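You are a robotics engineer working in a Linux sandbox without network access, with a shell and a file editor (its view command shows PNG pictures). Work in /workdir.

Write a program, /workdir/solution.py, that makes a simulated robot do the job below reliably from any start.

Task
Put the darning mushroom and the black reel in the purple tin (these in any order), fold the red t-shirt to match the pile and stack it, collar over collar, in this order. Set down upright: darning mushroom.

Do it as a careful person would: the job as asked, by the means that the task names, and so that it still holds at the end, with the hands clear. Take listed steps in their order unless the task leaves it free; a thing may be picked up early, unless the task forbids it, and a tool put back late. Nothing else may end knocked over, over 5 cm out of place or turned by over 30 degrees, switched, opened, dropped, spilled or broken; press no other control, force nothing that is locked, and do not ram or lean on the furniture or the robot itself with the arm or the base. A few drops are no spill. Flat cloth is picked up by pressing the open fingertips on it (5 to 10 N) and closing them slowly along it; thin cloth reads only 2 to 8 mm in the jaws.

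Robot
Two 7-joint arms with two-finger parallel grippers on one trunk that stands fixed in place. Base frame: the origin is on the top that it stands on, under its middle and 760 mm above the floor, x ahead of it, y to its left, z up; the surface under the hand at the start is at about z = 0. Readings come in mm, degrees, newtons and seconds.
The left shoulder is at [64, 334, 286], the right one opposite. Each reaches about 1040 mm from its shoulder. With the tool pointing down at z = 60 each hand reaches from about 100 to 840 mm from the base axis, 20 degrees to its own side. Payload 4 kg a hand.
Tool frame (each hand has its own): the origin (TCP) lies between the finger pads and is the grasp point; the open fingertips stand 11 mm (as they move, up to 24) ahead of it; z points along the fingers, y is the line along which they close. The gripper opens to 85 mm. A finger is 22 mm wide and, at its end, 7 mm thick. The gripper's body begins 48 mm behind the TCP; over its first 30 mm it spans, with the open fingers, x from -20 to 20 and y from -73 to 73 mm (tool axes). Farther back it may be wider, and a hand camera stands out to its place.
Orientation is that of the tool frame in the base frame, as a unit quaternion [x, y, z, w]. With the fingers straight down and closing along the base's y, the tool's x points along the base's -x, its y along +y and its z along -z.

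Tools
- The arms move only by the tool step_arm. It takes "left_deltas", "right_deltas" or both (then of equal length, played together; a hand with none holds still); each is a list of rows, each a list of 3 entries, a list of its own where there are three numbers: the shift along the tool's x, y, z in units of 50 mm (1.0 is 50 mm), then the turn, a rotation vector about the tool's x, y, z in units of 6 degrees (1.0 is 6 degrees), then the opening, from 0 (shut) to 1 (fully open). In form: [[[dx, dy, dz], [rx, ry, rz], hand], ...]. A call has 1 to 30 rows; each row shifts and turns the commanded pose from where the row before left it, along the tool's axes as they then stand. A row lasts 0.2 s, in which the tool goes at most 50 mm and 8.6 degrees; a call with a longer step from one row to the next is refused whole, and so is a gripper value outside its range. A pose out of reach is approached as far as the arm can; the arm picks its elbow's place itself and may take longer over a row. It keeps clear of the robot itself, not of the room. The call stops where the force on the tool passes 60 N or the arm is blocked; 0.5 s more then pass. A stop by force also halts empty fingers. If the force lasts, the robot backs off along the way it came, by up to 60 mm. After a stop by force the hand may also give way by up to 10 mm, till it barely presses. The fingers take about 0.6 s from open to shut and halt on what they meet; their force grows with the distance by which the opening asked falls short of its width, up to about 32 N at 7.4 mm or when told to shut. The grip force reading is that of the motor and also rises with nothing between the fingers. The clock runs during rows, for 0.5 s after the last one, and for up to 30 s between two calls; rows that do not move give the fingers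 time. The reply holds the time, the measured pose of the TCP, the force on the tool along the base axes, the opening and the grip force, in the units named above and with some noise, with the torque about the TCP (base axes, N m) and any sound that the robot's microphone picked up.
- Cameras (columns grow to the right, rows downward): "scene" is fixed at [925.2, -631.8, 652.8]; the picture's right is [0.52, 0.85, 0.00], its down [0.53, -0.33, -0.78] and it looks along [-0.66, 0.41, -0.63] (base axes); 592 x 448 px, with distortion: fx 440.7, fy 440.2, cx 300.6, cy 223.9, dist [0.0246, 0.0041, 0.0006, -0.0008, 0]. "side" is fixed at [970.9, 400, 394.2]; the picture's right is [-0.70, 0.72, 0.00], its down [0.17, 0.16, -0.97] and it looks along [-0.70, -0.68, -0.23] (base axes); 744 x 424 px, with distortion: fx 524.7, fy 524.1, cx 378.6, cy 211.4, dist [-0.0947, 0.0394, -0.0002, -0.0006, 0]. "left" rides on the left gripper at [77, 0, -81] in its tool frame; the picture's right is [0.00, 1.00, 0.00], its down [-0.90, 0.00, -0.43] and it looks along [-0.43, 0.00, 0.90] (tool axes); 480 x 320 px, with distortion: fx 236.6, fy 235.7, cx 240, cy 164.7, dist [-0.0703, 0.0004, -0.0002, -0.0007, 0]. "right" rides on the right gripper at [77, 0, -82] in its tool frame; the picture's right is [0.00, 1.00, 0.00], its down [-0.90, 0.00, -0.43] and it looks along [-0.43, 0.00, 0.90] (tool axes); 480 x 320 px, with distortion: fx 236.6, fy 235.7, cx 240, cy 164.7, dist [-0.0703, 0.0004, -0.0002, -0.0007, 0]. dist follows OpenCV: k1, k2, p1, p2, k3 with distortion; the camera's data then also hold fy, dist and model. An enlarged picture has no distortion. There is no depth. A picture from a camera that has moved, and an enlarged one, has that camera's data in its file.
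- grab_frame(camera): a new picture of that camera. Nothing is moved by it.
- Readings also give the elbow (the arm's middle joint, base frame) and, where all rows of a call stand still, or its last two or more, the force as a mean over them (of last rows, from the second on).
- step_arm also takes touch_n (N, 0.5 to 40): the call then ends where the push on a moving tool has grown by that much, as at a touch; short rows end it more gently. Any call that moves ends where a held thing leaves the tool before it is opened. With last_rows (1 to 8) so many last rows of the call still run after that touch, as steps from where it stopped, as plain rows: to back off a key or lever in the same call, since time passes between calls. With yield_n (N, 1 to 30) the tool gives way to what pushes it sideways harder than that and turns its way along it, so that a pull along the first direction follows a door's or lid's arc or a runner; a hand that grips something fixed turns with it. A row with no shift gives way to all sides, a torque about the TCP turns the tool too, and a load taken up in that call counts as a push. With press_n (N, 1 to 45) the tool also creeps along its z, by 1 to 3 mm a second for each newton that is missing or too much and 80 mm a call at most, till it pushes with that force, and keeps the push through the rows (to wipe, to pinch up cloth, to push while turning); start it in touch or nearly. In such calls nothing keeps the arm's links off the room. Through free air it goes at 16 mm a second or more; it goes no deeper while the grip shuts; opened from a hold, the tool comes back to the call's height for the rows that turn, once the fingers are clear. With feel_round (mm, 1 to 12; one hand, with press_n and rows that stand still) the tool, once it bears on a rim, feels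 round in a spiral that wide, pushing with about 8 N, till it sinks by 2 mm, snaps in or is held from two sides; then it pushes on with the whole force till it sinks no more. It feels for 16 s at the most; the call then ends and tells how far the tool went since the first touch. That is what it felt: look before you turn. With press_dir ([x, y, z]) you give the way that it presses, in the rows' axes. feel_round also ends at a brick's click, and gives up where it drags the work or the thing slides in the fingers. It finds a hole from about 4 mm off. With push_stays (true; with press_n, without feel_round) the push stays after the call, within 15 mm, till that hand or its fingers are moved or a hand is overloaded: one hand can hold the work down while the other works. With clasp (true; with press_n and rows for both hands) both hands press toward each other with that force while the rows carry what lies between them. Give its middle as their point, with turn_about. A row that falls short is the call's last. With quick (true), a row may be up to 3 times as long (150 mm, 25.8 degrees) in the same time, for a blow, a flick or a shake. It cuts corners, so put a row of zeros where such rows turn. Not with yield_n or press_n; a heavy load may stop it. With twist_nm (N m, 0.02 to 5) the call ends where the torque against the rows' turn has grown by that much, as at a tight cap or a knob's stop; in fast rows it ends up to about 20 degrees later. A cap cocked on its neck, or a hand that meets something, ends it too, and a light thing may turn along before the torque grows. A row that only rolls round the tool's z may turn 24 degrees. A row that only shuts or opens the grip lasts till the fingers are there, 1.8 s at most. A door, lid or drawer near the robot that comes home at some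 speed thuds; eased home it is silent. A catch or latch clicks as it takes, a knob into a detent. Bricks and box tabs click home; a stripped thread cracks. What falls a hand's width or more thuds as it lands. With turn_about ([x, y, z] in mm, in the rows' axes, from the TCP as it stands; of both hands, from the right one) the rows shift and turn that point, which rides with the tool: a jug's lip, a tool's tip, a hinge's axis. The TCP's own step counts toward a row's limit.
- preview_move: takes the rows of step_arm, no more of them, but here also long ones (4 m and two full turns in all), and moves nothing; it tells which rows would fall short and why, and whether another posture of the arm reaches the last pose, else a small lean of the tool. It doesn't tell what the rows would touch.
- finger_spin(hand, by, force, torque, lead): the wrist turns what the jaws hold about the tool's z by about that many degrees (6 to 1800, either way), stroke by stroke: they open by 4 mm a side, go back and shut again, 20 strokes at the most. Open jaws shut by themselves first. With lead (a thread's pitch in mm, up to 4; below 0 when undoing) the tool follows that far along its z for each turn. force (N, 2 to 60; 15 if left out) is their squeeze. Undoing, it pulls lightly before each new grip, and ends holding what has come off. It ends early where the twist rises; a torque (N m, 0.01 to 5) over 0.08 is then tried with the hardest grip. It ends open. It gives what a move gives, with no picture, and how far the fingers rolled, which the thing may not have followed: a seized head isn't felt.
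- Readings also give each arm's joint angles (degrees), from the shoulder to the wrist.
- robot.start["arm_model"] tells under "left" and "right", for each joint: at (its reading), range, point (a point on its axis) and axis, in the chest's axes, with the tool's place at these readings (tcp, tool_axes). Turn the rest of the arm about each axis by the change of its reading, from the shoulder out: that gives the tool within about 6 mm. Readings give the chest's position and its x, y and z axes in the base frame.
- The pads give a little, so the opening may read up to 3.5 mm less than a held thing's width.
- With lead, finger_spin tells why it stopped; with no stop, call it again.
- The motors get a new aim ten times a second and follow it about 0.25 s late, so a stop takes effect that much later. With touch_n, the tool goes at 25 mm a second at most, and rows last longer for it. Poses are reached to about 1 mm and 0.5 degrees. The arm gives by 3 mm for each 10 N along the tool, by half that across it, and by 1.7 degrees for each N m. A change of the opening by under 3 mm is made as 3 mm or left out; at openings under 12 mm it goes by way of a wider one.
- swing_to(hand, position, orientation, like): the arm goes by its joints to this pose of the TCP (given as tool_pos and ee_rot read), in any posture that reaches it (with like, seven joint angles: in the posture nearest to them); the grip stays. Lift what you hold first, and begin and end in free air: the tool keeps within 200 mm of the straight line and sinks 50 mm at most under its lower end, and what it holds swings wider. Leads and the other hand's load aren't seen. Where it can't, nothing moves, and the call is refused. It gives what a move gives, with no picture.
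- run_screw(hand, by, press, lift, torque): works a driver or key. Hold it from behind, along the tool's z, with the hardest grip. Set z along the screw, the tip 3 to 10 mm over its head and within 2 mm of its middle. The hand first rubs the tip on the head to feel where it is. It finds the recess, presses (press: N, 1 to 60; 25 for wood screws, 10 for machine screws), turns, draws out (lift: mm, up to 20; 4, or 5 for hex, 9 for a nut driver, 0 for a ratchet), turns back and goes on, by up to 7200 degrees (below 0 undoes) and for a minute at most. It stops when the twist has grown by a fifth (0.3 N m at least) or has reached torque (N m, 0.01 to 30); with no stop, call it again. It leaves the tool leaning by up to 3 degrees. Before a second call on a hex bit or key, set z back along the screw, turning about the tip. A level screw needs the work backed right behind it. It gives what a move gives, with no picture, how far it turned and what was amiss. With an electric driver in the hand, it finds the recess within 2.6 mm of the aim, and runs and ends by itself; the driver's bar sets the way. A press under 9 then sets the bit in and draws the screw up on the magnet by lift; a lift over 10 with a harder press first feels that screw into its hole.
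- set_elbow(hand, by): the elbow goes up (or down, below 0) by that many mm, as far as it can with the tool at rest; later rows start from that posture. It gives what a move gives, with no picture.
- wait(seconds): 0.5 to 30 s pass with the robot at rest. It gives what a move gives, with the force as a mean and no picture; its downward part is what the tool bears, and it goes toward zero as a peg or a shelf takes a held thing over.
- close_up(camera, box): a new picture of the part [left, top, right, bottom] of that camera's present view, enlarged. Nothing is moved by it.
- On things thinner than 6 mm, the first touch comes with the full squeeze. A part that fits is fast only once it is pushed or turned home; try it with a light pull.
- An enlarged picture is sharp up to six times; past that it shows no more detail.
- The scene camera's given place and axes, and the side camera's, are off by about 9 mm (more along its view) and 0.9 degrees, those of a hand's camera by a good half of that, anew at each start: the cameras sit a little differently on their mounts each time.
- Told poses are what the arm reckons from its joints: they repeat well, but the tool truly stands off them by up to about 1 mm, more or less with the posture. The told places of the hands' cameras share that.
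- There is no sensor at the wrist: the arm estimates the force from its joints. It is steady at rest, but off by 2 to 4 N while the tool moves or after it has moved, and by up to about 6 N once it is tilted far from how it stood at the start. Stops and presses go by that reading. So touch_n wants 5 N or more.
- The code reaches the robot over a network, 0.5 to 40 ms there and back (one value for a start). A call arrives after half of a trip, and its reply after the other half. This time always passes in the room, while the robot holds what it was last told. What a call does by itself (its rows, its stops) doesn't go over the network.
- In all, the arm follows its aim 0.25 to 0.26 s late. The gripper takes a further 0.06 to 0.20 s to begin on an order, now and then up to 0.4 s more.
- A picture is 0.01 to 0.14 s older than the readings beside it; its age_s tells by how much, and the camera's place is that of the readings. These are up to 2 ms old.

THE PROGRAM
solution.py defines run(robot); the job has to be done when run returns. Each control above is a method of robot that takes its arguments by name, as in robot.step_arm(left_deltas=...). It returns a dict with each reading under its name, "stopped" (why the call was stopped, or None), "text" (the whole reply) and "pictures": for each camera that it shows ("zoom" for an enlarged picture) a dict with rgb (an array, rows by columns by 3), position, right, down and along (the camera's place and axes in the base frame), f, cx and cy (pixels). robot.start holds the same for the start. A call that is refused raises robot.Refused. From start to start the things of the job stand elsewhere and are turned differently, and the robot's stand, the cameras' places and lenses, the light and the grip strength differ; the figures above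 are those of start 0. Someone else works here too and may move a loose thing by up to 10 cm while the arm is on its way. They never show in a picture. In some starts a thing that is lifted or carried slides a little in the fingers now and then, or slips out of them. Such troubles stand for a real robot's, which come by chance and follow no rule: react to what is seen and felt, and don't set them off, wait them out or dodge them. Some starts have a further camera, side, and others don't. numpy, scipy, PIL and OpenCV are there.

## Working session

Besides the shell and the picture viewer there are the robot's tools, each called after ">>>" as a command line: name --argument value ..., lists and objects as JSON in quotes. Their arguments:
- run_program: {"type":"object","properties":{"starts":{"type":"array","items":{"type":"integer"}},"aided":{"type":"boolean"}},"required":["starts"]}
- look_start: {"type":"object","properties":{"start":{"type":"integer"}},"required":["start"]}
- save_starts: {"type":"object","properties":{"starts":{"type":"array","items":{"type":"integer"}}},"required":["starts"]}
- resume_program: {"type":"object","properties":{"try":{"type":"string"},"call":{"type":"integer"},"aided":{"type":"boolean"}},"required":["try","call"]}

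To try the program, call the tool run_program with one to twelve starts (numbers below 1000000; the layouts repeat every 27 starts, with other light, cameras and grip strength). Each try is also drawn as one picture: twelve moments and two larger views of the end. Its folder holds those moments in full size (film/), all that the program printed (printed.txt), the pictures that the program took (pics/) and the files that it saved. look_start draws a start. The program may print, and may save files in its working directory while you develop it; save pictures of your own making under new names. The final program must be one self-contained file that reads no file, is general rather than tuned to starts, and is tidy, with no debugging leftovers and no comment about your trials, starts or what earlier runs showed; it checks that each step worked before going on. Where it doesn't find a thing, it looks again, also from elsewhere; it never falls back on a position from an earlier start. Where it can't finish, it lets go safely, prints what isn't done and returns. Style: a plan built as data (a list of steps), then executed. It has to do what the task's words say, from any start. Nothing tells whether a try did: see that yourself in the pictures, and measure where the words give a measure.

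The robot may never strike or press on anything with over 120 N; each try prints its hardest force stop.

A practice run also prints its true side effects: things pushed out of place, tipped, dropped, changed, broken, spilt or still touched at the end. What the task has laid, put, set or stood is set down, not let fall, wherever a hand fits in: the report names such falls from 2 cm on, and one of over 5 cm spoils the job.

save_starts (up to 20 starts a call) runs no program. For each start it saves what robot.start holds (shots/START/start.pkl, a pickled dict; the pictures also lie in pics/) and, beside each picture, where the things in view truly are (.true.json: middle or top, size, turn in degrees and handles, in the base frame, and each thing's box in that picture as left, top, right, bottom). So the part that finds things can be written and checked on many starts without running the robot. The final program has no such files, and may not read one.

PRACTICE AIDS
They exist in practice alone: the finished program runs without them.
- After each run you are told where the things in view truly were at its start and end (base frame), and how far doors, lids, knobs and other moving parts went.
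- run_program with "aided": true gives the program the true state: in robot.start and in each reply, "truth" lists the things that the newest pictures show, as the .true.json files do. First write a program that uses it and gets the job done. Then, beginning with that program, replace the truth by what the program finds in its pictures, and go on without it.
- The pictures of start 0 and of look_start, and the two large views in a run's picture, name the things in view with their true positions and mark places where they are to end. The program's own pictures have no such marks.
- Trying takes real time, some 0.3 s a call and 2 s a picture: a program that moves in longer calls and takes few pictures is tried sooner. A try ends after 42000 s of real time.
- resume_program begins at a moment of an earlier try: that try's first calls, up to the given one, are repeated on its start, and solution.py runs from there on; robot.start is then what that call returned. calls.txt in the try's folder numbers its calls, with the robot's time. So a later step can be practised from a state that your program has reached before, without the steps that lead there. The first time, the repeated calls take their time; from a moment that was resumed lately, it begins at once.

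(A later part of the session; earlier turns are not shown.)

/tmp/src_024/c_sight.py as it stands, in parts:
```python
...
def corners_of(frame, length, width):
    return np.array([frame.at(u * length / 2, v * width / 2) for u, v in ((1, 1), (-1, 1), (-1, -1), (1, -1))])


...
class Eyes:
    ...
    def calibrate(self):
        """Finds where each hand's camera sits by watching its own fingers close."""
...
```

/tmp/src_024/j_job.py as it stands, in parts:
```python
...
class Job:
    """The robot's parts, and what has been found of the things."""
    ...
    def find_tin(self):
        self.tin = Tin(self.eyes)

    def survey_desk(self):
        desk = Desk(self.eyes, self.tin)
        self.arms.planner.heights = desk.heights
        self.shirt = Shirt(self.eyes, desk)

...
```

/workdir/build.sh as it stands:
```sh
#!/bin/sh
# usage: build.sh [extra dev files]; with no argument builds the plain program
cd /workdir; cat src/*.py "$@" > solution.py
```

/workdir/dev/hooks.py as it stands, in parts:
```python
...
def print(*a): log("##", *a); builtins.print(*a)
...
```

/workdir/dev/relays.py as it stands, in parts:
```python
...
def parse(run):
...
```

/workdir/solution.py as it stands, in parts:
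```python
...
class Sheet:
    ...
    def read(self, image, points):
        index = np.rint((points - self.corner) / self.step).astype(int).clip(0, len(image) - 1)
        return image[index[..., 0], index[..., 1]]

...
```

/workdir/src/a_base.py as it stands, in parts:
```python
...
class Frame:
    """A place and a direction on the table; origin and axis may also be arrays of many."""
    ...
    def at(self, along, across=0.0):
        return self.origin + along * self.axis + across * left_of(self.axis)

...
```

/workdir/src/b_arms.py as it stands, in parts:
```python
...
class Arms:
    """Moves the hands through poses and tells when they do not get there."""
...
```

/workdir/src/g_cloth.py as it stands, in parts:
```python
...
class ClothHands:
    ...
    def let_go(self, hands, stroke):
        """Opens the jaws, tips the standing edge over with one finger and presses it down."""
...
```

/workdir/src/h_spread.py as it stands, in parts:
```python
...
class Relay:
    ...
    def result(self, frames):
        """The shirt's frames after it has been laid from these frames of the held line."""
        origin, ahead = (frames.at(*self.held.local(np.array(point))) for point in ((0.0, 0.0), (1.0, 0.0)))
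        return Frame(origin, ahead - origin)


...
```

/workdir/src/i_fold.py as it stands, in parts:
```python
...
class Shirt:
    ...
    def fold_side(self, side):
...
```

```bash
cd /workdir && for f in /tmp/m2.out /tmp/m0.out; do tail -n 6 $f | cut -c1-250; done; for s in 2 0; do echo == $s; grep -E '^(STEP|VERDICT|##|TRY|PLACER|END|DRIFT|CHOSE|Trace|NOT)' mock/m_start$s/log.txt | cut -c1-170 | tail -n 32; done; cat dev/e6.py
```

```text
spread the shirt face down: the shirt does not come to lie flat
spread the shirt face down: the shirt does not come to lie flat
spread the shirt face down: the shirt does not come to lie flat
spread the shirt face down: the shirt does not come to lie flat
not done: spread the shirt face down; fold in the shirt's left side; fold in the shirt's right side; fold the shirt's upper half down; stack the shirt on the pile
sim 1626 calls 805 wall 399 {'short': np.float64(45.50071141966719), 'near': np.float64(120.55142570742308)}
spread the shirt face down: the shirt does not come to lie flat
spread the shirt face down: the shirt does not come to lie flat
spread the shirt face down: the shirt does not come to lie flat
spread the shirt face down: the shirt does not come to lie flat
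not done: spread the shirt face down; fold in the shirt's left side; fold in the shirt's right side; fold the shirt's upper half down; stack the shirt on the pile
sim 1594 calls 788 wall 380 {'short': 0, 'near': np.float64(95.25583615029673)}
== 2
CHOSE cost 15.1 span 292 left [511, 31] in -103 -> [185, 96, 19] right [471, -283] in 178 -> [85, -179, 18] stroke 160 cpu 0.4
TRY relayings
CHOSE cost 16.4 span 460 left [196, 77] in -21 -> [143, 65, 17] right [530, -112] in 167 -> [223, -388, 17] stroke -170 cpu 0.3
TRY relayings
CHOSE cost 3.6 span 292 left [461, 69] in -168 -> [185, 96, 14] right [515, -166] in -168 -> [85, -179, 16] stroke 160 cpu 0.5
TRY relayings
CHOSE cost 24.7 span 292 left [200, 50] in -13 -> [161, 96, 14] right [122, -147] in -48 -> [61, -179, 15] stroke 160 cpu 1.8
TRY relayings
CHOSE None cpu 0.6
CHOSE cost 4.4 span 470 left [166, 48] in -9 -> [519, 73, 12] right [503, -145] in 155 -> [519, -397, 13] stroke 0 cpu 1.5
VERDICT False doubts 1 rough 4.52 (mean 9.0 p96 30 ridges 0.03) side 47.3 end 30.0 least 9.5
TRY relayings
CHOSE cost 20.8 span 339 left [258, 15] in 7 -> [529, -74, 10] right [234, -327] in 69 -> [413, -393, 13] stroke -20 cpu 1.2
CHOSE None cpu 0.0
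TRY drags
CHOSE cost 4.6 span 0 right [507, -74] in -168 -> [495, -378, 17] stroke -60 cpu 0.3
CHOSE cost 0.3 span 470 left [263, 25] in -60 -> [519, 73, 12] right [481, -360] in 173 -> [519, -397, 14] stroke 0 cpu 1.3
CHOSE cost 1.9 span 470 left [497, 54] in -161 -> [519, 73, 12] right [237, -254] in 39 -> [519, -397, 13] stroke 0 cpu 0.6
TRY relayings
CHOSE cost 7.3 span 292 left [235, -21] in -34 -> [185, 96, 16] right [237, -285] in -34 -> [85, -179, 15] stroke 160 cpu 0.8
TRY relayings
CHOSE cost 20.8 span 292 left [199, 72] in -33 -> [161, 96, 15] right [121, -178] in -62 -> [61, -179, 17] stroke 160 cpu 0.6
## spread the shirt face down: the shirt does not come to lie flat
## spread the shirt face down: the shirt does not come to lie flat
## spread the shirt face down: the shirt does not come to lie flat
## spread the shirt face down: the shirt does not come to lie flat
## spread the shirt face down: the shirt does not come to lie flat
## spread the shirt face down: the shirt does not come to lie flat
## spread the shirt face down: the shirt does not come to lie flat
## spread the shirt face down: the shirt does not come to lie flat
## not done: spread the shirt face down; fold in the shirt's left side; fold in the shirt's right side; fold the shirt's upper half down; stack the shirt on the pile
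END t 1625.7 wall 399
== 0
CHOSE None cpu 0.0
CHOSE cost 6.1 span 470 left [776, -206] in -148 -> [700, -107, 17] right [467, -370] in -18 -> [861, -548, 15] stroke 20 cpu 1.5
TRY relayings
CHOSE cost 17.9 span 460 left [683, -169] in -93 -> [317, -357, 14] right [526, -517] in 33 -> [716, -587, 12] stroke -120 cpu 0.1
CHOSE None cpu 0.0
TRY drags
CHOSE cost 1.8 span 0 right [693, -546] in 73 -> [660, -136, 10] stroke 70 cpu 0.1
CHOSE cost 1.3 span 470 left [649, -156] in -115 -> [740, -168, 19] right [507, -561] in 27 -> [821, -631, 15] stroke 10 cpu 0.1
CHOSE cost 2.1 span 470 left [720, -195] in -157 -> [740, -168, 16] right [529, -511] in 38 -> [821, -631, 15] stroke 10 cpu 0.1
TRY relayings
CHOSE cost 5.2 span 292 left [476, -311] in 7 -> [351, -408, 14] right [521, -566] in 7 -> [538, -631, 10] stroke -140 cpu 0.5
TRY relayings
CHOSE cost 31.8 span 292 left [391, -420] in 44 -> [405, -474, 19] right [526, -588] in 44 -> [628, -661, 13] stroke -130 cpu 1.1
CHOSE cost 4.0 span 470 left [657, -204] in -81 -> [700, -107, 16] right [456, -488] in 17 -> [861, -548, 15] stroke 20 cpu 1.0
TRY relayings
CHOSE cost 29.3 span 339 left [697, -179] in -170 -> [719, -126, 15] right [818, -489] in 129 -> [937, -386, 23] stroke 40 cpu 0.9
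TRY relayings
CHOSE cost 11.4 span 460 left [717, -155] in -111 -> [317, -357, 14] right [532, -544] in 59 -> [716, -587, 13] stroke -120 cpu 0.1
CHOSE None cpu 0.0
TRY drags
CHOSE cost 1.6 span 0 right [345, -348] in 39 -> [664, -127, 10] stroke 70 cpu 0.1
CHOSE cost 2.3 span 470 left [658, -147] in -138 -> [740, -168, 16] right [499, -553] in 76 -> [821, -631, 17] stroke 10 cpu 0.6
## spread the shirt face down: the shirt does not come to lie flat
## spread the shirt face down: the shirt does not come to lie flat
## spread the shirt face down: the shirt does not come to lie flat
## spread the shirt face down: the shirt does not come to lie flat
## spread the shirt face down: the shirt does not come to lie flat
## spread the shirt face down: the shirt does not come to lie flat
## spread the shirt face down: the shirt does not come to lie flat
## spread the shirt face down: the shirt does not come to lie flat
## not done: spread the shirt face down; fold in the shirt's left side; fold in the shirt's right side; fold the shirt's upper half down; stack the shirt on the pile
END t 1594.2 wall 380

PILE_RIM = -10.0
_g = Arms.gap
Arms.gap = lambda s, h: 7.0 if 0.5 < _g(s, h) < 5 else _g(s, h)
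def experiment(robot):
    job = Job(robot)
    job.eyes.calibrate(); job.find_tin(); job.survey_desk()
    job.shirt.desk.pile_size = np.array([223., 186.]); sh = job.shirt; P = sh.spreader.placer
    r = min((r for r in P.relays if r.finishes), key=lambda r: P.rankings[r][0][0]); fr = r.result(P.rankings[r][0][1])
    m = robot.r; c = [v for v in vars(m).values() if hasattr(v, "uv")][0]
    def put(uv): c.X = np.c_[fr.at(uv[:, :1], uv[:, 1:]), np.zeros(len(uv))]
    uv = c.uv.copy(); uv[:, 1] = np.where(np.abs(uv[:, 1]) > 94, np.sign(uv[:, 1]) * 188 - uv[:, 1], uv[:, 1]); put(uv)
    sh.frame = fr; sh.expected = corners_of(Frame(fr.at(220), fr.axis), 440, 190)
    for f in (lambda: sh.fold_side(1), lambda: sh.fold_side(-1), sh.fold_hem, 0, sh.stack):
        if f == 0:
            uv[:, 0] = np.where(uv[:, 0] < 211, 422 - uv[:, 0], uv[:, 0]); put(uv); sh.frame = fr; continue
        try: f()
        except Trouble as e: print(e); job.let_go()
_run = experiment
```

```bash
cd /workdir && cat > dev/e6.py <<'EOF'

PILE_RIM = -10.0
_g = Arms.gap
Arms.gap = lambda s, h: 7.0 if 0.5 < _g(s, h) < 5 else _g(s, h)
def experiment(robot):
    job = Job(robot)
    job.eyes.calibrate(); job.find_tin(); job.survey_desk()
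    job.shirt.desk.pile_size = np.array([223., 186.]); sh = job.shirt; P = sh.spreader.placer
    r = min((r for r in P.relays if r.finishes), key=lambda r: P.rankings[r, True][0][0]); fr = r.result(P.rankings[r, True][0][1])
    m = robot.r; c = [v for v in vars(m).values() if hasattr(v, "uv")][0]
    def put(uv): c.X = np.c_[fr.at(uv[:, :1], uv[:, 1:]), np.zeros(len(uv))]
    put(c.uv.copy()); sh.expected = corners_of(Frame(fr.at(220), fr.axis), 440, 490)
    def strip():
        uv = c.uv.copy(); uv[:, 1] = np.where(np.abs(uv[:, 1]) > 94, np.sign(uv[:, 1]) * 188 - uv[:, 1], uv[:, 1]); put(uv)
    for f in (sh.spread, lambda: sh.fold_side(1), strip, lambda: sh.fold_side(-1), sh.halve, sh.stack):
        try: f()
        except Trouble as e: print(e); job.let_go()
_run = experiment
EOF
./build.sh dev/hooks.py dev/e6.py; (timeout 560 python3 dev/mock.py 2 > /tmp/m2.out 2>&1 & timeout 560 python3 dev/mock.py 11 > /tmp/m11.out 2>&1; wait);  for s in 2 11; do echo == $s; tail -n 3 /tmp/m$s.out | cut -c1-200; grep -E '^(STEP|VERDICT|##|TRY|PLACER|END|DRIFT|CHOSE|Trace|NOT|FOLDED)' mock/m_start$s/log.txt | cut -c1-170 | tail -n 32; done
```

```text
== 2
the folded shirt is not of the pile's size
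sim 117 calls 62 wall 218 {'short': 0, 'near': np.float64(168.3863475122981)}
PLACER cpu 186.9 least 9.5
VERDICT True doubts 0 rough 0.12 (mean 0.2 p96 1 ridges 0.00) side 0.3 end 13.6 least 9.5
STEP fold_side 1
CHOSE cost 3.1 span 0 left [174, 89] in -145 -> [138, 12, 17] right [503, 63] in -110 -> [414, -159, 26] stroke -110 cpu 0.4
CHOSE None cpu 0.0
CHOSE cost 0.0 span 0 left [275, 2] in -110 -> [266, -5, 16] stroke -110 cpu 0.1
STEP fold_side -1
STEP halve
FOLDED 430 [[2, -91], [435, 90]] pile [[-323, -518], [127, -209]] area 749 ridges 0.12
CHOSE cost 7.0 span 0 left [494, -102] in 160 -> [272, -30, 33] right [448, -226] in 160 -> [228, -152, 26] stroke 160 cpu 0.6
DRIFT p033_carry_right.pkl [-22, 8]
FOLDED 223 [[94, -91], [295, 89]] pile [[-231, -474], [-4, -247]] area 334 ridges 0.15
STEP stack
FOLDED 226 [[94, -90], [295, 88]] pile [[-230, -472], [-2, -247]] area 334 ridges 0.15
## the folded shirt is not of the pile's size
END t 116.9 wall 218
== 11
AttributeError: 'NoneType' object has no attribute 'local'

sim 1308 calls 565 wall 100 {'short': 0, 'near': np.float64(221.93669695399825)}
CHOSE cost 8.6 span 0 right [220, -575] in -22 -> [233, -554, 15] stroke 70 cpu 0.1
CHOSE None cpu 0.0
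TRY drags
CHOSE cost 6.6 span 0 right [230, -562] in -24 -> [232, -555, 15] stroke 70 cpu 0.0
CHOSE None cpu 0.0
TRY drags
CHOSE cost 7.9 span 0 right [228, -568] in -16 -> [233, -554, 15] stroke 70 cpu 0.1
CHOSE None cpu 0.0
TRY drags
CHOSE cost 8.2 span 0 right [103, -955] in 138 -> [224, -557, 13] stroke 70 cpu 0.1
CHOSE None cpu 0.0
TRY drags
CHOSE cost 5.3 span 0 right [84, -973] in 93 -> [224, -557, 13] stroke 70 cpu 0.1
CHOSE None cpu 0.0
TRY drags
CHOSE cost 6.6 span 0 right [78, -965] in 93 -> [229, -559, 13] stroke 70 cpu 0.1
CHOSE None cpu 0.0
TRY drags
CHOSE cost 9.9 span 0 right [80, -966] in 74 -> [233, -560, 13] stroke 70 cpu 0.1
CHOSE None cpu 0.0
TRY drags
CHOSE cost 7.1 span 0 right [84, -965] in 79 -> [233, -560, 13] stroke 70 cpu 0.1
CHOSE None cpu 0.0
TRY drags
CHOSE cost 8.5 span 0 right [80, -970] in 38 -> [224, -557, 13] stroke 70 cpu 0.1
CHOSE None cpu 0.0
TRY drags
CHOSE cost 5.8 span 0 right [81, -975] in 111 -> [224, -557, 13] stroke 70 cpu 0.0
## the shirt does not come to lie flat
STEP fold_side 1
Traceback (most recent call last):
END t 1308.3 wall 100
```

```bash
cd /workdir && grep -v '^  \.' mock/m_start11/log.txt | cut -c1-200 | head -30; grep -n "lay\b\|s.lay\|s.D=" dev/mock.py | cut -c1-260 | head
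```

```text
CAL {'left': [0, 0, 0], 'right': [0, 0, 0]}
NECK p011_pile_zleft.pkl 0.0 true face 
NECK p011_pile_zleft.pkl 0.037 true face 
DESK [409, 73] 3 [226, 183] true None None places 433
PLACER cpu 3.0 least 31.0
LOOK p017_look_right.pkl t=20.8 wall=9 spread 0.97 truth [[173, -429, 0], [228, -741, 0], [573, -771, 0], [487, -283, 0], [617, -511, 0]] 0 0
LIE (0, [200, -584], 10, 0.1, [('hem', 1), ('hem', -1), ('cuff', 1), ('cuff', -1)])
NECK p018_face_zright.pkl -0.0 true face 1
VERDICT False doubts 1 rough 0.08 (mean 0.1 p96 1 ridges 0.00) side 61.9 end 30.0 least 31.0
TRY relayings
CHOSE None cpu 0.0
CHOSE None cpu 0.0
TRY drags
CHOSE cost 8.4 span 0 right [243, -719] in 58 -> [224, -557, 13] stroke 70 cpu 0.1
  PREVIEW 25 every row is in reach
PINCH {'right': (2.0, 0.5)}
CORR p019_pinch_right.pkl [1, -1]
SEAT {'right': [-2.0, -3.5]}
TIPS shut right z[-4.7, -7.0] cmd[-5.0, -6.5] pitch 9.6 lean 0 F0 g7.0
LOOK p020_look_right.pkl t=48.4 wall=12 spread 0.14 truth [[127, -837, 0], [210, -577, 0], [124, -891, 0], [107, -900, 0], [79, -960, 0]] 0 0
LIE None
CHOSE None cpu 0.0
TRY drags
CHOSE cost 8.2 span 0 right [126, -949] in 161 -> [224, -557, 13] stroke 70 cpu 0.1
  PREVIEW 23 every row is in reach
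PINCH {'right': (2.0, 0.5)}
CORR p021_pinch_right.pkl [0, -2]
SEAT {'right': [-2.0, -3.5]}
TIPS shut right z[-4.7, -7.0] cmd[-5.0, -6.5] pitch 9.6 lean 0 F0 g7.0
LOOK p022_look_right.pkl t=75.2 wall=14 spread 0.11 truth [[58, -955, 0], [96, -950, 0], [124, -828, 0], [189, -590, 0], [213, -614, 0]] 0 0
61:        s.T=T; s.lay='A' if i in(1,2,5,6,7,10,16,21,22,23) else 'C' if i==11 else 'B'
62:        s.D={'A':(np.eye(2),np.zeros(2)),'C':(np.eye(2),np.array([0,-200.])),'B':(R2(45),np.array([353,-495.]))}[s.lay]
147:        B=lambda x,y:s.D[0]@[x,y]+s.D[1]; a0=45*(s.lay=='B')
```

```bash
cd /workdir && rm -rf /tmp/src_027 && cp -r src /tmp/src_027 && echo 'DEV["limit"] = 19500' > dev/limit.py && ./build.sh dev/hooks.py dev/limit.py && python3 -c "
import ast;ast.parse(open('/workdir/solution.py').read())" && python3 -m pyflakes solution.py 2>/dev/null | head; df -h /workdir | tail -1
```

```text
/dev/vda        252G  8.8G   73G  11% /
```

>>> run_program --starts '[1080,1083,1084,1088,1092,1095,1100,1082,1085,1087,1096,1091]' --aided true

```text
start 1080: the program ran to its end; ended at 958 s after 573 calls; force stops 0; side effects: used tissue on the floor; picture: runs/027_start1080/film.png
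truly, at the start (base frame, mm): darning mushroom middle [199.0, -119.0, 41.0], turned 135.0 degrees; purple tin top [311.0, -191.0, 13.0], turned 135.0 degrees; black reel middle [221.0, -47.0, 29.0], turned 135.0 degrees; red t-shirt middle [683.0, -362.0, 32.0], its own corners (two of the hem, then the upper outer ends) [[736.0, -303.0, 1.0], [691.0, -360.0, 1.0], [579.0, -328.0, 1.0], [776.0, -378.0, 1.0]], the middle of its top edge [608.0, -406.0, 5.0], 20% lying open; bottle cap middle [351.0, -717.0, 185.0], turned 147.0 degrees; folded yellow t-shirt middle [441.0, -11.0, 40.0], turned 136.0 degrees; folded teal t-shirt middle [436.0, -5.0, 19.0], turned 134.0 degrees; white pile board middle [438.0, -7.0, 5.0], turned 135.0 degrees; water bottle middle [351.0, -717.0, 94.0], turned 147.0 degrees; purple tin middle [311.0, -191.0, 27.0], turned 135.0 degrees; crumpled tissue middle [320.0, -629.0, 8.0], its own corners [[343.0, -640.0, 0.0], [324.0, -607.0, 0.0], [301.0, -620.0, 0.0], [315.0, -656.0, 0.0]], 56% lying open; small work board middle [272.0, -152.0, 5.0], turned 135.0 degrees
truly, at the end (base frame, mm): darning mushroom middle [334.0, -215.0, 45.0], turned 135.0 degrees; purple tin top [311.0, -191.0, 13.0], turned 135.0 degrees; black reel middle [289.0, -169.0, 33.0], turned 136.0 degrees; red t-shirt middle [574.0, -373.0, 5.0], its own corners (two of the hem, then the upper outer ends) [[472.0, -630.0, 11.0], [304.0, -371.0, 2.0], [555.0, -195.0, 1.0], [739.0, -426.0, 1.0]], the middle of its top edge [737.0, -261.0, 2.0], 92% lying open; folded yellow t-shirt middle [441.0, -11.0, 40.0], turned 136.0 degrees; purple tin middle [311.0, -191.0, 27.0], turned 135.0 degrees; folded teal t-shirt middle [436.0, -5.0, 19.0], turned 134.0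 degrees; white pile board middle [438.0, -7.0, 5.0], turned 135.0 degrees; small work board middle [272.0, -152.0, 5.0], turned 135.0 degrees; bottle cap middle [351.0, -717.0, 185.0], turned 147.0 degrees; thread spool middle [56.0, -201.0, 12.0], turned -151.0 degrees; water bottle middle [351.0, -717.0, 94.0], turned 147.0 degrees; tissue pack middle [210.0, -715.0, 26.0]; aerial cable end middle [-10.0, -599.0, 363.0]; butterfly ornament middle [111.0, -741.0, 295.0], turned 135.0 degrees
truly, parts that move: bead loop turns from -35 (shut) to 35 (open) degrees: 0 at the start, 0 to 0 on the way, 0 at the end; door key turns from -35 (shut) to 35 (open) degrees: 0 at the start, -15.7 to 0 on the way, -15.7 at the end; blue door tag turns from -35 (shut) to 35 (open) degrees: -0 at the start, -0 to -0 on the way, -0 at the end; black door tag turns from -35 (shut) to 35 (open) degrees: -0 at the start, -0 to -0 on the way, -0 at the end; key fob turns from -35 (shut) to 35 (open) degrees: -0 at the start, -0 to -0 on the way, -0 at the end; remote plus key slides from 0 (shut) to 2 (open) mm: -0 at the start, -0 to -0 on the way, -0 at the end; cellar key turns from -35 (shut) to 35 (open) degrees: 0 at the start, 0 to 0 on the way, 0 at the end
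    self.arms.travel(way[0], way[1:])
    ~~~~~~~~~~~~~~~~^^^^^^^^^^^^^^^^^
  File "solution.py", line 416, in travel
    self.move(goal)
    ~~~~~~~~~^^^^^^
  File "solution.py", line 477, in move
    self.reply = self.robot.step_arm(**self.deltas(part), **options)
                 ~~~~~~~~~~~~~~~~~~~^^^^^^^^^^^^^^^^^^^^^^^^^^^^^^^^
  File "solution.py", line 2165, in step_arm
    if time.time() - DEV["t0"] > DEV.get("limit", 14000): raise RuntimeError("dev time limit")
                                                          ^^^^^^^^^^^^^^^^^^^^^^^^^^^^^^^^^^^^
RuntimeError: dev time limit

start 1083: the program ran to its end; ended at 1002 s after 607 calls; force stops 0; side effects: child tee is still touched; picture: runs/027_start1083/film.png
truly, at the start (base frame, mm): darning mushroom middle [242.0, -165.0, 41.0], turned 133.0 degrees; purple tin top [351.0, -242.0, 13.0], turned 133.0 degrees; black reel middle [267.0, -95.0, 29.0], turned 133.0 degrees; red t-shirt middle [674.0, -345.0, 32.0], its own corners (two of the hem, then the upper outer ends) [[622.0, -404.0, 1.0], [666.0, -347.0, 1.0], [779.0, -379.0, 1.0], [581.0, -329.0, 1.0]], the middle of its top edge [749.0, -301.0, 5.0], 20% lying open; bottle cap middle [351.0, -717.0, 185.0], turned 147.0 degrees; folded yellow t-shirt middle [446.0, -8.0, 40.0], turned 135.0 degrees; water bottle middle [351.0, -717.0, 94.0], turned 147.0 degrees; crumpled tissue middle [320.0, -629.0, 8.0], its own corners [[343.0, -640.0, 0.0], [324.0, -607.0, 0.0], [301.0, -620.0, 0.0], [315.0, -656.0, 0.0]], 56% lying open; folded teal t-shirt middle [441.0, 0.0, 19.0], turned 132.0 degrees; butterfly ornament middle [111.0, -741.0, 295.0], turned 135.0 degrees; white pile board middle [444.0, -3.0,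 5.0], turned 134.0 degrees; purple tin middle [351.0, -242.0, 27.0], turned 133.0 degrees; tub lid middle [339.0, -834.0, 115.0], turned 139.0 degrees; tissue pack middle [210.0, -715.0, 26.0]; bead loop middle [456.0, -751.0, 5.0], turned to 0.0 degrees (shut -35.0, open 35.0); small work board middle [314.0, -202.0, 5.0], turned 133.0 degrees
truly, at the end (base frame, mm): darning mushroom middle [374.0, -266.0, 45.0], turned 132.0 degrees; purple tin top [351.0, -242.0, 13.0], turned 133.0 degrees; black reel middle [328.0, -218.0, 33.0], turned 132.0 degrees; red t-shirt middle [486.0, -14.0, 60.0], its own corners (two of the hem, then the upper outer ends) [[441.0, -120.0, 54.0], [609.0, -11.0, 4.0], [428.0, 11.0, 51.0], [506.0, -52.0, 69.0]], the middle of its top edge [405.0, -86.0, 52.0], 30% lying open; folded yellow t-shirt middle [446.0, -8.0, 40.0], turned 135.0 degrees; folded teal t-shirt middle [441.0, 0.0, 19.0], turned 132.0 degrees; white pile board middle [444.0, -3.0, 5.0], turned 134.0 degrees; purple tin middle [351.0, -242.0, 27.0], turned 133.0 degrees; small work board middle [314.0, -202.0, 5.0], turned 133.0 degrees; wrist strap middle [67.0, 109.0, 2.0]; thread spool middle [56.0, -201.0, 12.0], turned -151.0 degrees; charging cable plug middle [19.0, 87.0, 3.0], turned 171.0 degrees; power bank middle [-54.0, 109.0, 12.0], turned 124.0 degrees
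truly, parts that move: bead loop turns from -35 (shut) to 35 (open) degrees: 0 at the start, 0 to 0 on the way, 0 at the end; door key turns from -35 (shut) to 35 (open) degrees: 0 at the start, 0 to 0 on the way, 0 at the end; blue door tag turns from -35 (shut) to 35 (open) degrees: -0 at the start, -0 to -0 on the way, -0 at the end; cellar key turns from -35 (shut) to 35 (open) degrees: 0 at the start, 0 to 0 on the way, 0 at the end; black door tag turns from -35 (shut) to 35 (open) degrees: -0 at the start, -0 to -0 on the way, -0 at the end; key fob turns from -35 (shut) to 35 (open) degrees: -0 at the start, -0 to -0 on the way, -0 at the end
spread the shirt face down: a hand did not reach its pose
^^
  File "solution.py", line 454, in come_down
    self.move({hand: poses[hand]}, step=5, touch_n=10)
    ~~~~~~~~~^^^^^^^^^^^^^^^^^^^^^^^^^^^^^^^^^^^^^^^^^
  File "solution.py", line 477, in move
    self.reply = self.robot.step_arm(**self.deltas(part), **options)
                 ~~~~~~~~~~~~~~~~~~~^^^^^^^^^^^^^^^^^^^^^^^^^^^^^^^^
  File "solution.py", line 2165, in step_arm
    if time.time() - DEV["t0"] > DEV.get("limit", 14000): raise RuntimeError("dev time limit")
                                                          ^^^^^^^^^^^^^^^^^^^^^^^^^^^^^^^^^^^^
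RuntimeError: dev time limit

start 1084: the program ran to its end; ended at 1029 s after 658 calls; force stops 0; side effects: child tee is still touched; picture: runs/027_start1084/film.png
truly, at the start (base frame, mm): darning mushroom middle [199.0, -119.0, 41.0], turned 135.0 degrees; purple tin top [311.0, -191.0, 13.0], turned 135.0 degrees; black reel middle [221.0, -47.0, 29.0], turned 135.0 degrees; red t-shirt middle [683.0, -362.0, 32.0], its own corners (two of the hem, then the upper outer ends) [[736.0, -303.0, 1.0], [691.0, -360.0, 1.0], [579.0, -328.0, 1.0], [776.0, -378.0, 1.0]], the middle of its top edge [608.0, -406.0, 5.0], 20% lying open; bottle cap middle [351.0, -717.0, 185.0], turned 147.0 degrees; water bottle middle [351.0, -717.0, 94.0], turned 147.0 degrees; crumpled tissue middle [320.0, -629.0, 8.0], its own corners [[343.0, -640.0, 0.0], [324.0, -607.0, 0.0], [301.0, -620.0, 0.0], [315.0, -656.0, 0.0]], 56% lying open; folded yellow t-shirt middle [424.0, 10.0, 40.0], turned 138.0 degrees; folded teal t-shirt middle [418.0, 14.0, 19.0], turned 136.0 degrees; white pile board middle [421.0, 15.0, 5.0], turned 137.0 degrees; purple tin middle [311.0, -191.0, 27.0], turned 135.0 degrees; butterfly ornament middle [111.0, -741.0, 295.0], turned 135.0 degrees; bead loop middle [456.0, -751.0, 5.0], turned to 0.0 degrees (shut -35.0, open 35.0); tub lid middle [339.0, -834.0, 115.0], turned 139.0 degrees; door key middle [491.0, -755.0, 7.0], turned to 0.0 degrees (shut -35.0, open 35.0); small work board middle [272.0, -152.0, 5.0], turned 135.0 degrees
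truly, at the end (base frame, mm): darning mushroom middle [331.0, -214.0, 45.0], turned 136.0 degrees; purple tin top [311.0, -191.0, 13.0], turned 135.0 degrees; black reel middle [290.0, -172.0, 33.0], turned 135.0 degrees; red t-shirt middle [552.0, -280.0, 13.0], its own corners (two of the hem, then the upper outer ends) [[497.0, -410.0, 10.0], [395.0, -400.0, 1.0], [565.0, -415.0, 8.0], [684.0, -186.0, 1.0]], the middle of its top edge [692.0, -207.0, 10.0], 45% lying open; purple tin middle [311.0, -191.0, 27.0], turned 135.0 degrees; crumpled tissue middle [320.0, -629.0, 8.0], its own corners [[343.0, -640.0, 0.0], [324.0, -607.0, 0.0], [301.0, -620.0, 0.0], [315.0, -656.0, 0.0]], 56% lying open; white pile board middle [420.0, 15.0, 5.0], turned 137.0 degrees; folded yellow t-shirt middle [421.0, 16.0, 40.0], turned 136.0 degrees; folded teal t-shirt middle [417.0, 15.0, 19.0], turned 136.0 degrees; small work board middle [272.0, -152.0, 5.0], turned 135.0 degrees; water bottle middle [351.0, -717.0, 94.0], turned 147.0 degrees; bottle cap middle [351.0, -717.0, 185.0], turned 147.0 degrees; bead loop middle [456.0, -751.0, 5.0], turned to 0.0 degrees (shut -35.0, open 35.0); tissue pack middle [210.0, -715.0, 26.0]; door key middle [491.0, -755.0, 7.0], turned to 0.0 degrees (shut -35.0, open 35.0); blue door tag middle [511.0, -753.0, 4.0], turned to -0.0 degrees (shut -35.0, open 35.0)
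truly, parts that move: bead loop turns from -35 (shut) to 35 (open) degrees: 0 at the start, 0 to 0 on the way, 0 at the end; door key turns from -35 (shut) to 35 (open) degrees: 0 at the start, 0 to 0 on the way, 0 at the end; blue door tag turns from -35 (shut) to 35 (open) degrees: -0 at the start, -0 to -0 on the way, -0 at the end; black door tag turns from -35 (shut) to 35 (open) degrees: -0 at the start, -0 to -0 on the way, -0 at the end; key fob turns from -35 (shut) to 35 (open) degrees: -0 at the start, -0 to -0 on the way, -0 at the end; cellar key turns from -35 (shut) to 35 (open) degrees: 0 at the start, 0 to 0 on the way, 0 at the end; remote plus key slides from 0 (shut) to 2 (open) mm: -0 at the start, -0 to -0 on the way, -0 at the end
fold the shirt's upper half down: the folded shirt is not of the pile's size
stack the shirt on the pile: the folded shirt is not of the pile's size
py", line 448, in carry
    self.move(*self.planner.ease(self.pose, waypoints), step=step)
    ~~~~~~~~~^^^^^^^^^^^^^^^^^^^^^^^^^^^^^^^^^^^^^^^^^^^^^^^^^^^^^
  File "solution.py", line 477, in move
    self.reply = self.robot.step_arm(**self.deltas(part), **options)
                 ~~~~~~~~~~~~~~~~~~~^^^^^^^^^^^^^^^^^^^^^^^^^^^^^^^^
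  File "solution.py", line 2165, in step_arm
    if time.time() - DEV["t0"] > DEV.get("limit", 14000): raise RuntimeError("dev time limit")
                                                          ^^^^^^^^^^^^^^^^^^^^^^^^^^^^^^^^^^^^
RuntimeError: dev time limit

start 1088: the program ran to its end; ended at 968 s after 599 calls; force stops 0; side effects: child tee is still touched; picture: runs/027_start1088/film.png
truly, at the start (base frame, mm): darning mushroom middle [199.0, -119.0, 41.0], turned 135.0 degrees; purple tin top [311.0, -191.0, 13.0], turned 135.0 degrees; black reel middle [221.0, -47.0, 29.0], turned 135.0 degrees; red t-shirt middle [688.0, -363.0, 35.0], its own corners (two of the hem, then the upper outer ends) [[714.0, -398.0, 1.0], [665.0, -377.0, 2.0], [600.0, -288.0, 1.0], [757.0, -350.0, 1.0]], the middle of its top edge [668.0, -341.0, 56.0], 18% lying open; bottle cap middle [351.0, -717.0, 185.0], turned 147.0 degrees; water bottle middle [351.0, -717.0, 94.0], turned 147.0 degrees; crumpled tissue middle [320.0, -629.0, 8.0], its own corners [[343.0, -640.0, 0.0], [324.0, -607.0, 0.0], [301.0, -620.0, 0.0], [315.0, -656.0, 0.0]], 56% lying open; folded yellow t-shirt middle [443.0, -7.0, 40.0], turned 134.0 degrees; bead loop middle [456.0, -751.0, 5.0], turned to 0.0 degrees (shut -35.0, open 35.0); tub lid middle [339.0, -834.0, 115.0], turned 139.0 degrees; door key middle [491.0, -755.0, 7.0], turned to 0.0 degrees (shut -35.0, open 35.0); blue door tag middle [511.0, -753.0, 4.0], turned to -0.0 degrees (shut -35.0, open 35.0); folded teal t-shirt middle [437.0, 1.0, 19.0], turned 132.0 degrees; bunch of keys middle [479.0, -786.0, 4.0], turned 135.0 degrees; black door tag middle [505.0, -784.0, 2.0], turned to -0.0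 degrees (shut -35.0, open 35.0); white pile board middle [441.0, -3.0, 5.0], turned 133.0 degrees
truly, at the end (base frame, mm): darning mushroom middle [333.0, -215.0, 45.0], turned 135.0 degrees; purple tin top [311.0, -191.0, 13.0], turned 135.0 degrees; black reel middle [293.0, -172.0, 33.0], turned 135.0 degrees; red t-shirt middle [527.0, -429.0, 24.0], its own corners (two of the hem, then the upper outer ends) [[549.0, -702.0, 2.0], [775.0, -510.0, 11.0], [644.0, -206.0, 89.0], [316.0, -460.0, 84.0]], the middle of its top edge [402.0, -283.0, 38.0], 91% lying open; crumpled tissue middle [320.0, -629.0, 8.0], its own corners [[343.0, -640.0, 0.0], [324.0, -607.0, 0.0], [301.0, -620.0, 0.0], [315.0, -656.0, 0.0]], 56% lying open; water bottle middle [351.0, -717.0, 94.0], turned 147.0 degrees; bottle cap middle [351.0, -717.0, 185.0], turned 147.0 degrees; tissue pack middle [210.0, -715.0, 26.0]; purple tin middle [311.0, -191.0, 27.0], turned 135.0 degrees; folded yellow t-shirt middle [443.0, -7.0, 40.0], turned 134.0 degrees; folded teal t-shirt middle [437.0, 1.0, 19.0], turned 132.0 degrees; white pile board middle [441.0, -3.0, 5.0], turned 133.0 degrees; bead loop middle [456.0, -751.0, 5.0], turned to 0.0 degrees (shut -35.0, open 35.0); small work board middle [272.0, -152.0, 5.0], turned 135.0 degrees; door key middle [491.0, -755.0, 7.0], turned to 0.0 degrees (shut -35.0, open 35.0); blue door tag middle [511.0, -753.0, 4.0], turned to -0.0 degrees (shut -35.0, open 35.0)
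truly, parts that move: bead loop turns from -35 (shut) to 35 (open) degrees: 0 at the start, 0 to 0 on the way, 0 at the end; door key turns from -35 (shut) to 35 (open) degrees: 0 at the start, 0 to 0 on the way, 0 at the end; blue door tag turns from -35 (shut) to 35 (open) degrees: -0 at the start, -0 to -0 on the way, -0 at the end; black door tag turns from -35 (shut) to 35 (open) degrees: -0 at the start, -0 to -0 on the way, -0 at the end; key fob turns from -35 (shut) to 35 (open) degrees: -0 at the start, -0 to -0 on the way, -0 at the end; cellar key turns from -35 (shut) to 35 (open) degrees: 0 at the start, 0 to 0 on the way, 0 at the end; remote plus key slides from 0 (shut) to 2 (open) mm: -0 at the start, -0 to -0 on the way, -0 at the end
fold the shirt's upper half down: the folded shirt is not of the pile's size
m(pose[:3] + np.r_[widening * way, 0], pose[YAW], liked=pose[TILT])
        for (hand, pose), way in zip(arms.pose.items(), (1, -1))})[0], step=5, touch_n=5)
  File "solution.py", line 477, in move
    self.reply = self.robot.step_arm(**self.deltas(part), **options)
                 ~~~~~~~~~~~~~~~~~~~^^^^^^^^^^^^^^^^^^^^^^^^^^^^^^^^
  File "solution.py", line 2165, in step_arm
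    if time.time() - DEV["t0"] > DEV.get("limit", 14000): raise RuntimeError("dev time limit")
                                                          ^^^^^^^^^^^^^^^^^^^^^^^^^^^^^^^^^^^^
RuntimeError: dev time limit

start 1092: the program ran to its end; ended at 983 s after 586 calls; force stops 0; side effects: used tissue was pushed out of place; child tee is still touched; picture: runs/027_start1092/film.png
truly, at the start (base frame, mm): darning mushroom middle [231.0, -154.0, 41.0], turned 130.0 degrees; purple tin top [336.0, -235.0, 13.0], turned 130.0 degrees; black reel middle [259.0, -85.0, 29.0], turned 130.0 degrees; red t-shirt middle [683.0, -362.0, 32.0], its own corners (two of the hem, then the upper outer ends) [[736.0, -303.0, 1.0], [691.0, -360.0, 1.0], [579.0, -328.0, 1.0], [776.0, -378.0, 1.0]], the middle of its top edge [608.0, -406.0, 5.0], 20% lying open; bottle cap middle [351.0, -717.0, 185.0], turned 147.0 degrees; water bottle middle [351.0, -717.0, 94.0], turned 147.0 degrees; tub lid middle [339.0, -834.0, 115.0], turned 139.0 degrees; crumpled tissue middle [320.0, -629.0, 8.0], its own corners [[343.0, -640.0, 0.0], [324.0, -607.0, 0.0], [301.0, -620.0, 0.0], [315.0, -656.0, 0.0]], 56% lying open; bead loop middle [456.0, -751.0, 5.0], turned to 0.0 degrees (shut -35.0, open 35.0); door key middle [491.0, -755.0, 7.0], turned to 0.0 degrees (shut -35.0, open 35.0); blue door tag middle [511.0, -753.0, 4.0], turned to -0.0 degrees (shut -35.0, open 35.0); plastic tub middle [339.0, -834.0, 58.0], turned 139.0 degrees; cellar key middle [506.0, -761.0, 1.0], turned to 0.0 degrees (shut -35.0, open 35.0); bunch of keys middle [479.0, -786.0, 4.0], turned 135.0 degrees; black door tag middle [505.0, -784.0, 2.0], turned to -0.0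 degrees (shut -35.0, open 35.0); key fob middle [456.0, -822.0, 7.0], turned to -0.0 degrees (shut -35.0, open 35.0)
truly, at the end (base frame, mm): darning mushroom middle [356.0, -258.0, 45.0], turned 130.0 degrees; black reel middle [315.0, -214.0, 33.0], turned 130.0 degrees; red t-shirt middle [947.0, -227.0, 246.0], its own corners (two of the hem, then the upper outer ends) [[1006.0, -380.0, 460.0], [866.0, -107.0, 452.0], [858.0, -76.0, 110.0], [997.0, -375.0, 110.0]], the middle of its top edge [944.0, -225.0, 52.0], 12% lying open
truly, parts that move: bead loop turns from -35 (shut) to 35 (open) degrees: 0 at the start, 0 to 0 on the way, 0 at the end; door key turns from -35 (shut) to 35 (open) degrees: 0 at the start, 0 to 0 on the way, 0 at the end; blue door tag turns from -35 (shut) to 35 (open) degrees: -0 at the start, -0 to -0 on the way, -0 at the end; cellar key turns from -35 (shut) to 35 (open) degrees: 0 at the start, 0 to 0 on the way, 0 at the end; black door tag turns from -35 (shut) to 35 (open) degrees: -0 at the start, -0 to -0 on the way, -0 at the end; key fob turns from -35 (shut) to 35 (open) degrees: -0 at the start, -0 to -0 on the way, -0 at the end; remote plus key slides from 0 (shut) to 2 (open) mm: -0 at the start, -0 to -0 on the way, -0 at the end; remote minus key slides from 0 (shut) to 2 (open) mm: -0 at the start, -0 to -0 on the way, -0 at the end
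fold the shirt's upper half down: the folded shirt is not of the pile's size
py", line 448, in carry
    self.move(*self.planner.ease(self.pose, waypoints), step=step)
    ~~~~~~~~~^^^^^^^^^^^^^^^^^^^^^^^^^^^^^^^^^^^^^^^^^^^^^^^^^^^^^
  File "solution.py", line 477, in move
    self.reply = self.robot.step_arm(**self.deltas(part), **options)
                 ~~~~~~~~~~~~~~~~~~~^^^^^^^^^^^^^^^^^^^^^^^^^^^^^^^^
  File "solution.py", line 2165, in step_arm
    if time.time() - DEV["t0"] > DEV.get("limit", 14000): raise RuntimeError("dev time limit")
                                                          ^^^^^^^^^^^^^^^^^^^^^^^^^^^^^^^^^^^^
RuntimeError: dev time limit

start 1095: the program ran to its end; ended at 1077 s after 697 calls; force stops 0; side effects: none; picture: runs/027_start1095/film.png
truly, at the start (base frame, mm): darning mushroom middle [203.0, -129.0, 41.0], turned 136.0 degrees; purple tin top [315.0, -200.0, 13.0], turned 136.0 degrees; black reel middle [223.0, -58.0, 29.0], turned 136.0 degrees; red t-shirt middle [674.0, -345.0, 32.0], its own corners (two of the hem, then the upper outer ends) [[622.0, -404.0, 1.0], [666.0, -347.0, 1.0], [779.0, -379.0, 1.0], [581.0, -329.0, 1.0]], the middle of its top edge [749.0, -301.0, 5.0], 20% lying open; bottle cap middle [351.0, -717.0, 185.0], turned 147.0 degrees; water bottle middle [351.0, -717.0, 94.0], turned 147.0 degrees; folded yellow t-shirt middle [411.0, 23.0, 40.0], turned 134.0 degrees; crumpled tissue middle [320.0, -629.0, 8.0], its own corners [[343.0, -640.0, 0.0], [324.0, -607.0, 0.0], [301.0, -620.0, 0.0], [315.0, -656.0, 0.0]], 56% lying open; folded teal t-shirt middle [404.0, 31.0, 19.0], turned 131.0 degrees; butterfly ornament middle [111.0, -741.0, 295.0], turned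 135.0 degrees; white pile board middle [408.0, 28.0, 5.0], turned 133.0 degrees; tub lid middle [339.0, -834.0, 115.0], turned 139.0 degrees; tissue pack middle [210.0, -715.0, 26.0]; bead loop middle [456.0, -751.0, 5.0], turned to 0.0 degrees (shut -35.0, open 35.0); purple tin middle [315.0, -200.0, 27.0], turned 136.0 degrees; aerial cable end middle [-10.0, -599.0, 363.0]
truly, at the end (base frame, mm): darning mushroom middle [338.0, -222.0, 45.0], turned 136.0 degrees; purple tin top [315.0, -200.0, 13.0], turned 136.0 degrees; black reel middle [292.0, -179.0, 33.0], turned 136.0 degrees; red t-shirt middle [427.0, 29.0, 64.0], its own corners (two of the hem, then the upper outer ends) [[407.0, -80.0, 56.0], [361.0, 46.0, 54.0], [404.0, 68.0, 61.0], [387.0, 4.0, 55.0]], the middle of its top edge [327.0, -59.0, 53.0], 32% lying open; folded yellow t-shirt middle [411.0, 23.0, 40.0], turned 134.0 degrees; folded teal t-shirt middle [404.0, 31.0, 19.0], turned 131.0 degrees; white pile board middle [408.0, 28.0, 5.0], turned 133.0 degrees; purple tin middle [315.0, -200.0, 27.0], turned 136.0 degrees; small work board middle [276.0, -161.0, 5.0], turned 136.0 degrees; wrist strap middle [67.0, 109.0, 2.0]
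truly, parts that move: bead loop turns from -35 (shut) to 35 (open) degrees: 0 at the start, 0 to 0 on the way, 0 at the end; door key turns from -35 (shut) to 35 (open) degrees: 0 at the start, 0 to 0 on the way, 0 at the end; blue door tag turns from -35 (shut) to 35 (open) degrees: -0 at the start, -0 to -0 on the way, -0 at the end; black door tag turns from -35 (shut) to 35 (open) degrees: -0 at the start, -0 to -0 on the way, -0 at the end; key fob turns from -35 (shut) to 35 (open) degrees: -0 at the start, -0 to -0 on the way, -0 at the end; cellar key turns from -35 (shut) to 35 (open) degrees: 0 at the start, 0 to 0 on the way, 0 at the end; remote plus key slides from 0 (shut) to 2 (open) mm: -0 at the start, -0 to -0 on the way, -0 at the end
stack the shirt on the pile: the folded shirt is not of the pile's size
spread the shirt face down: the cloth is not where it was seen
spread the shirt face down: the cloth is not where it was seen
spread the shirt face down: the cloth is not where it was seen
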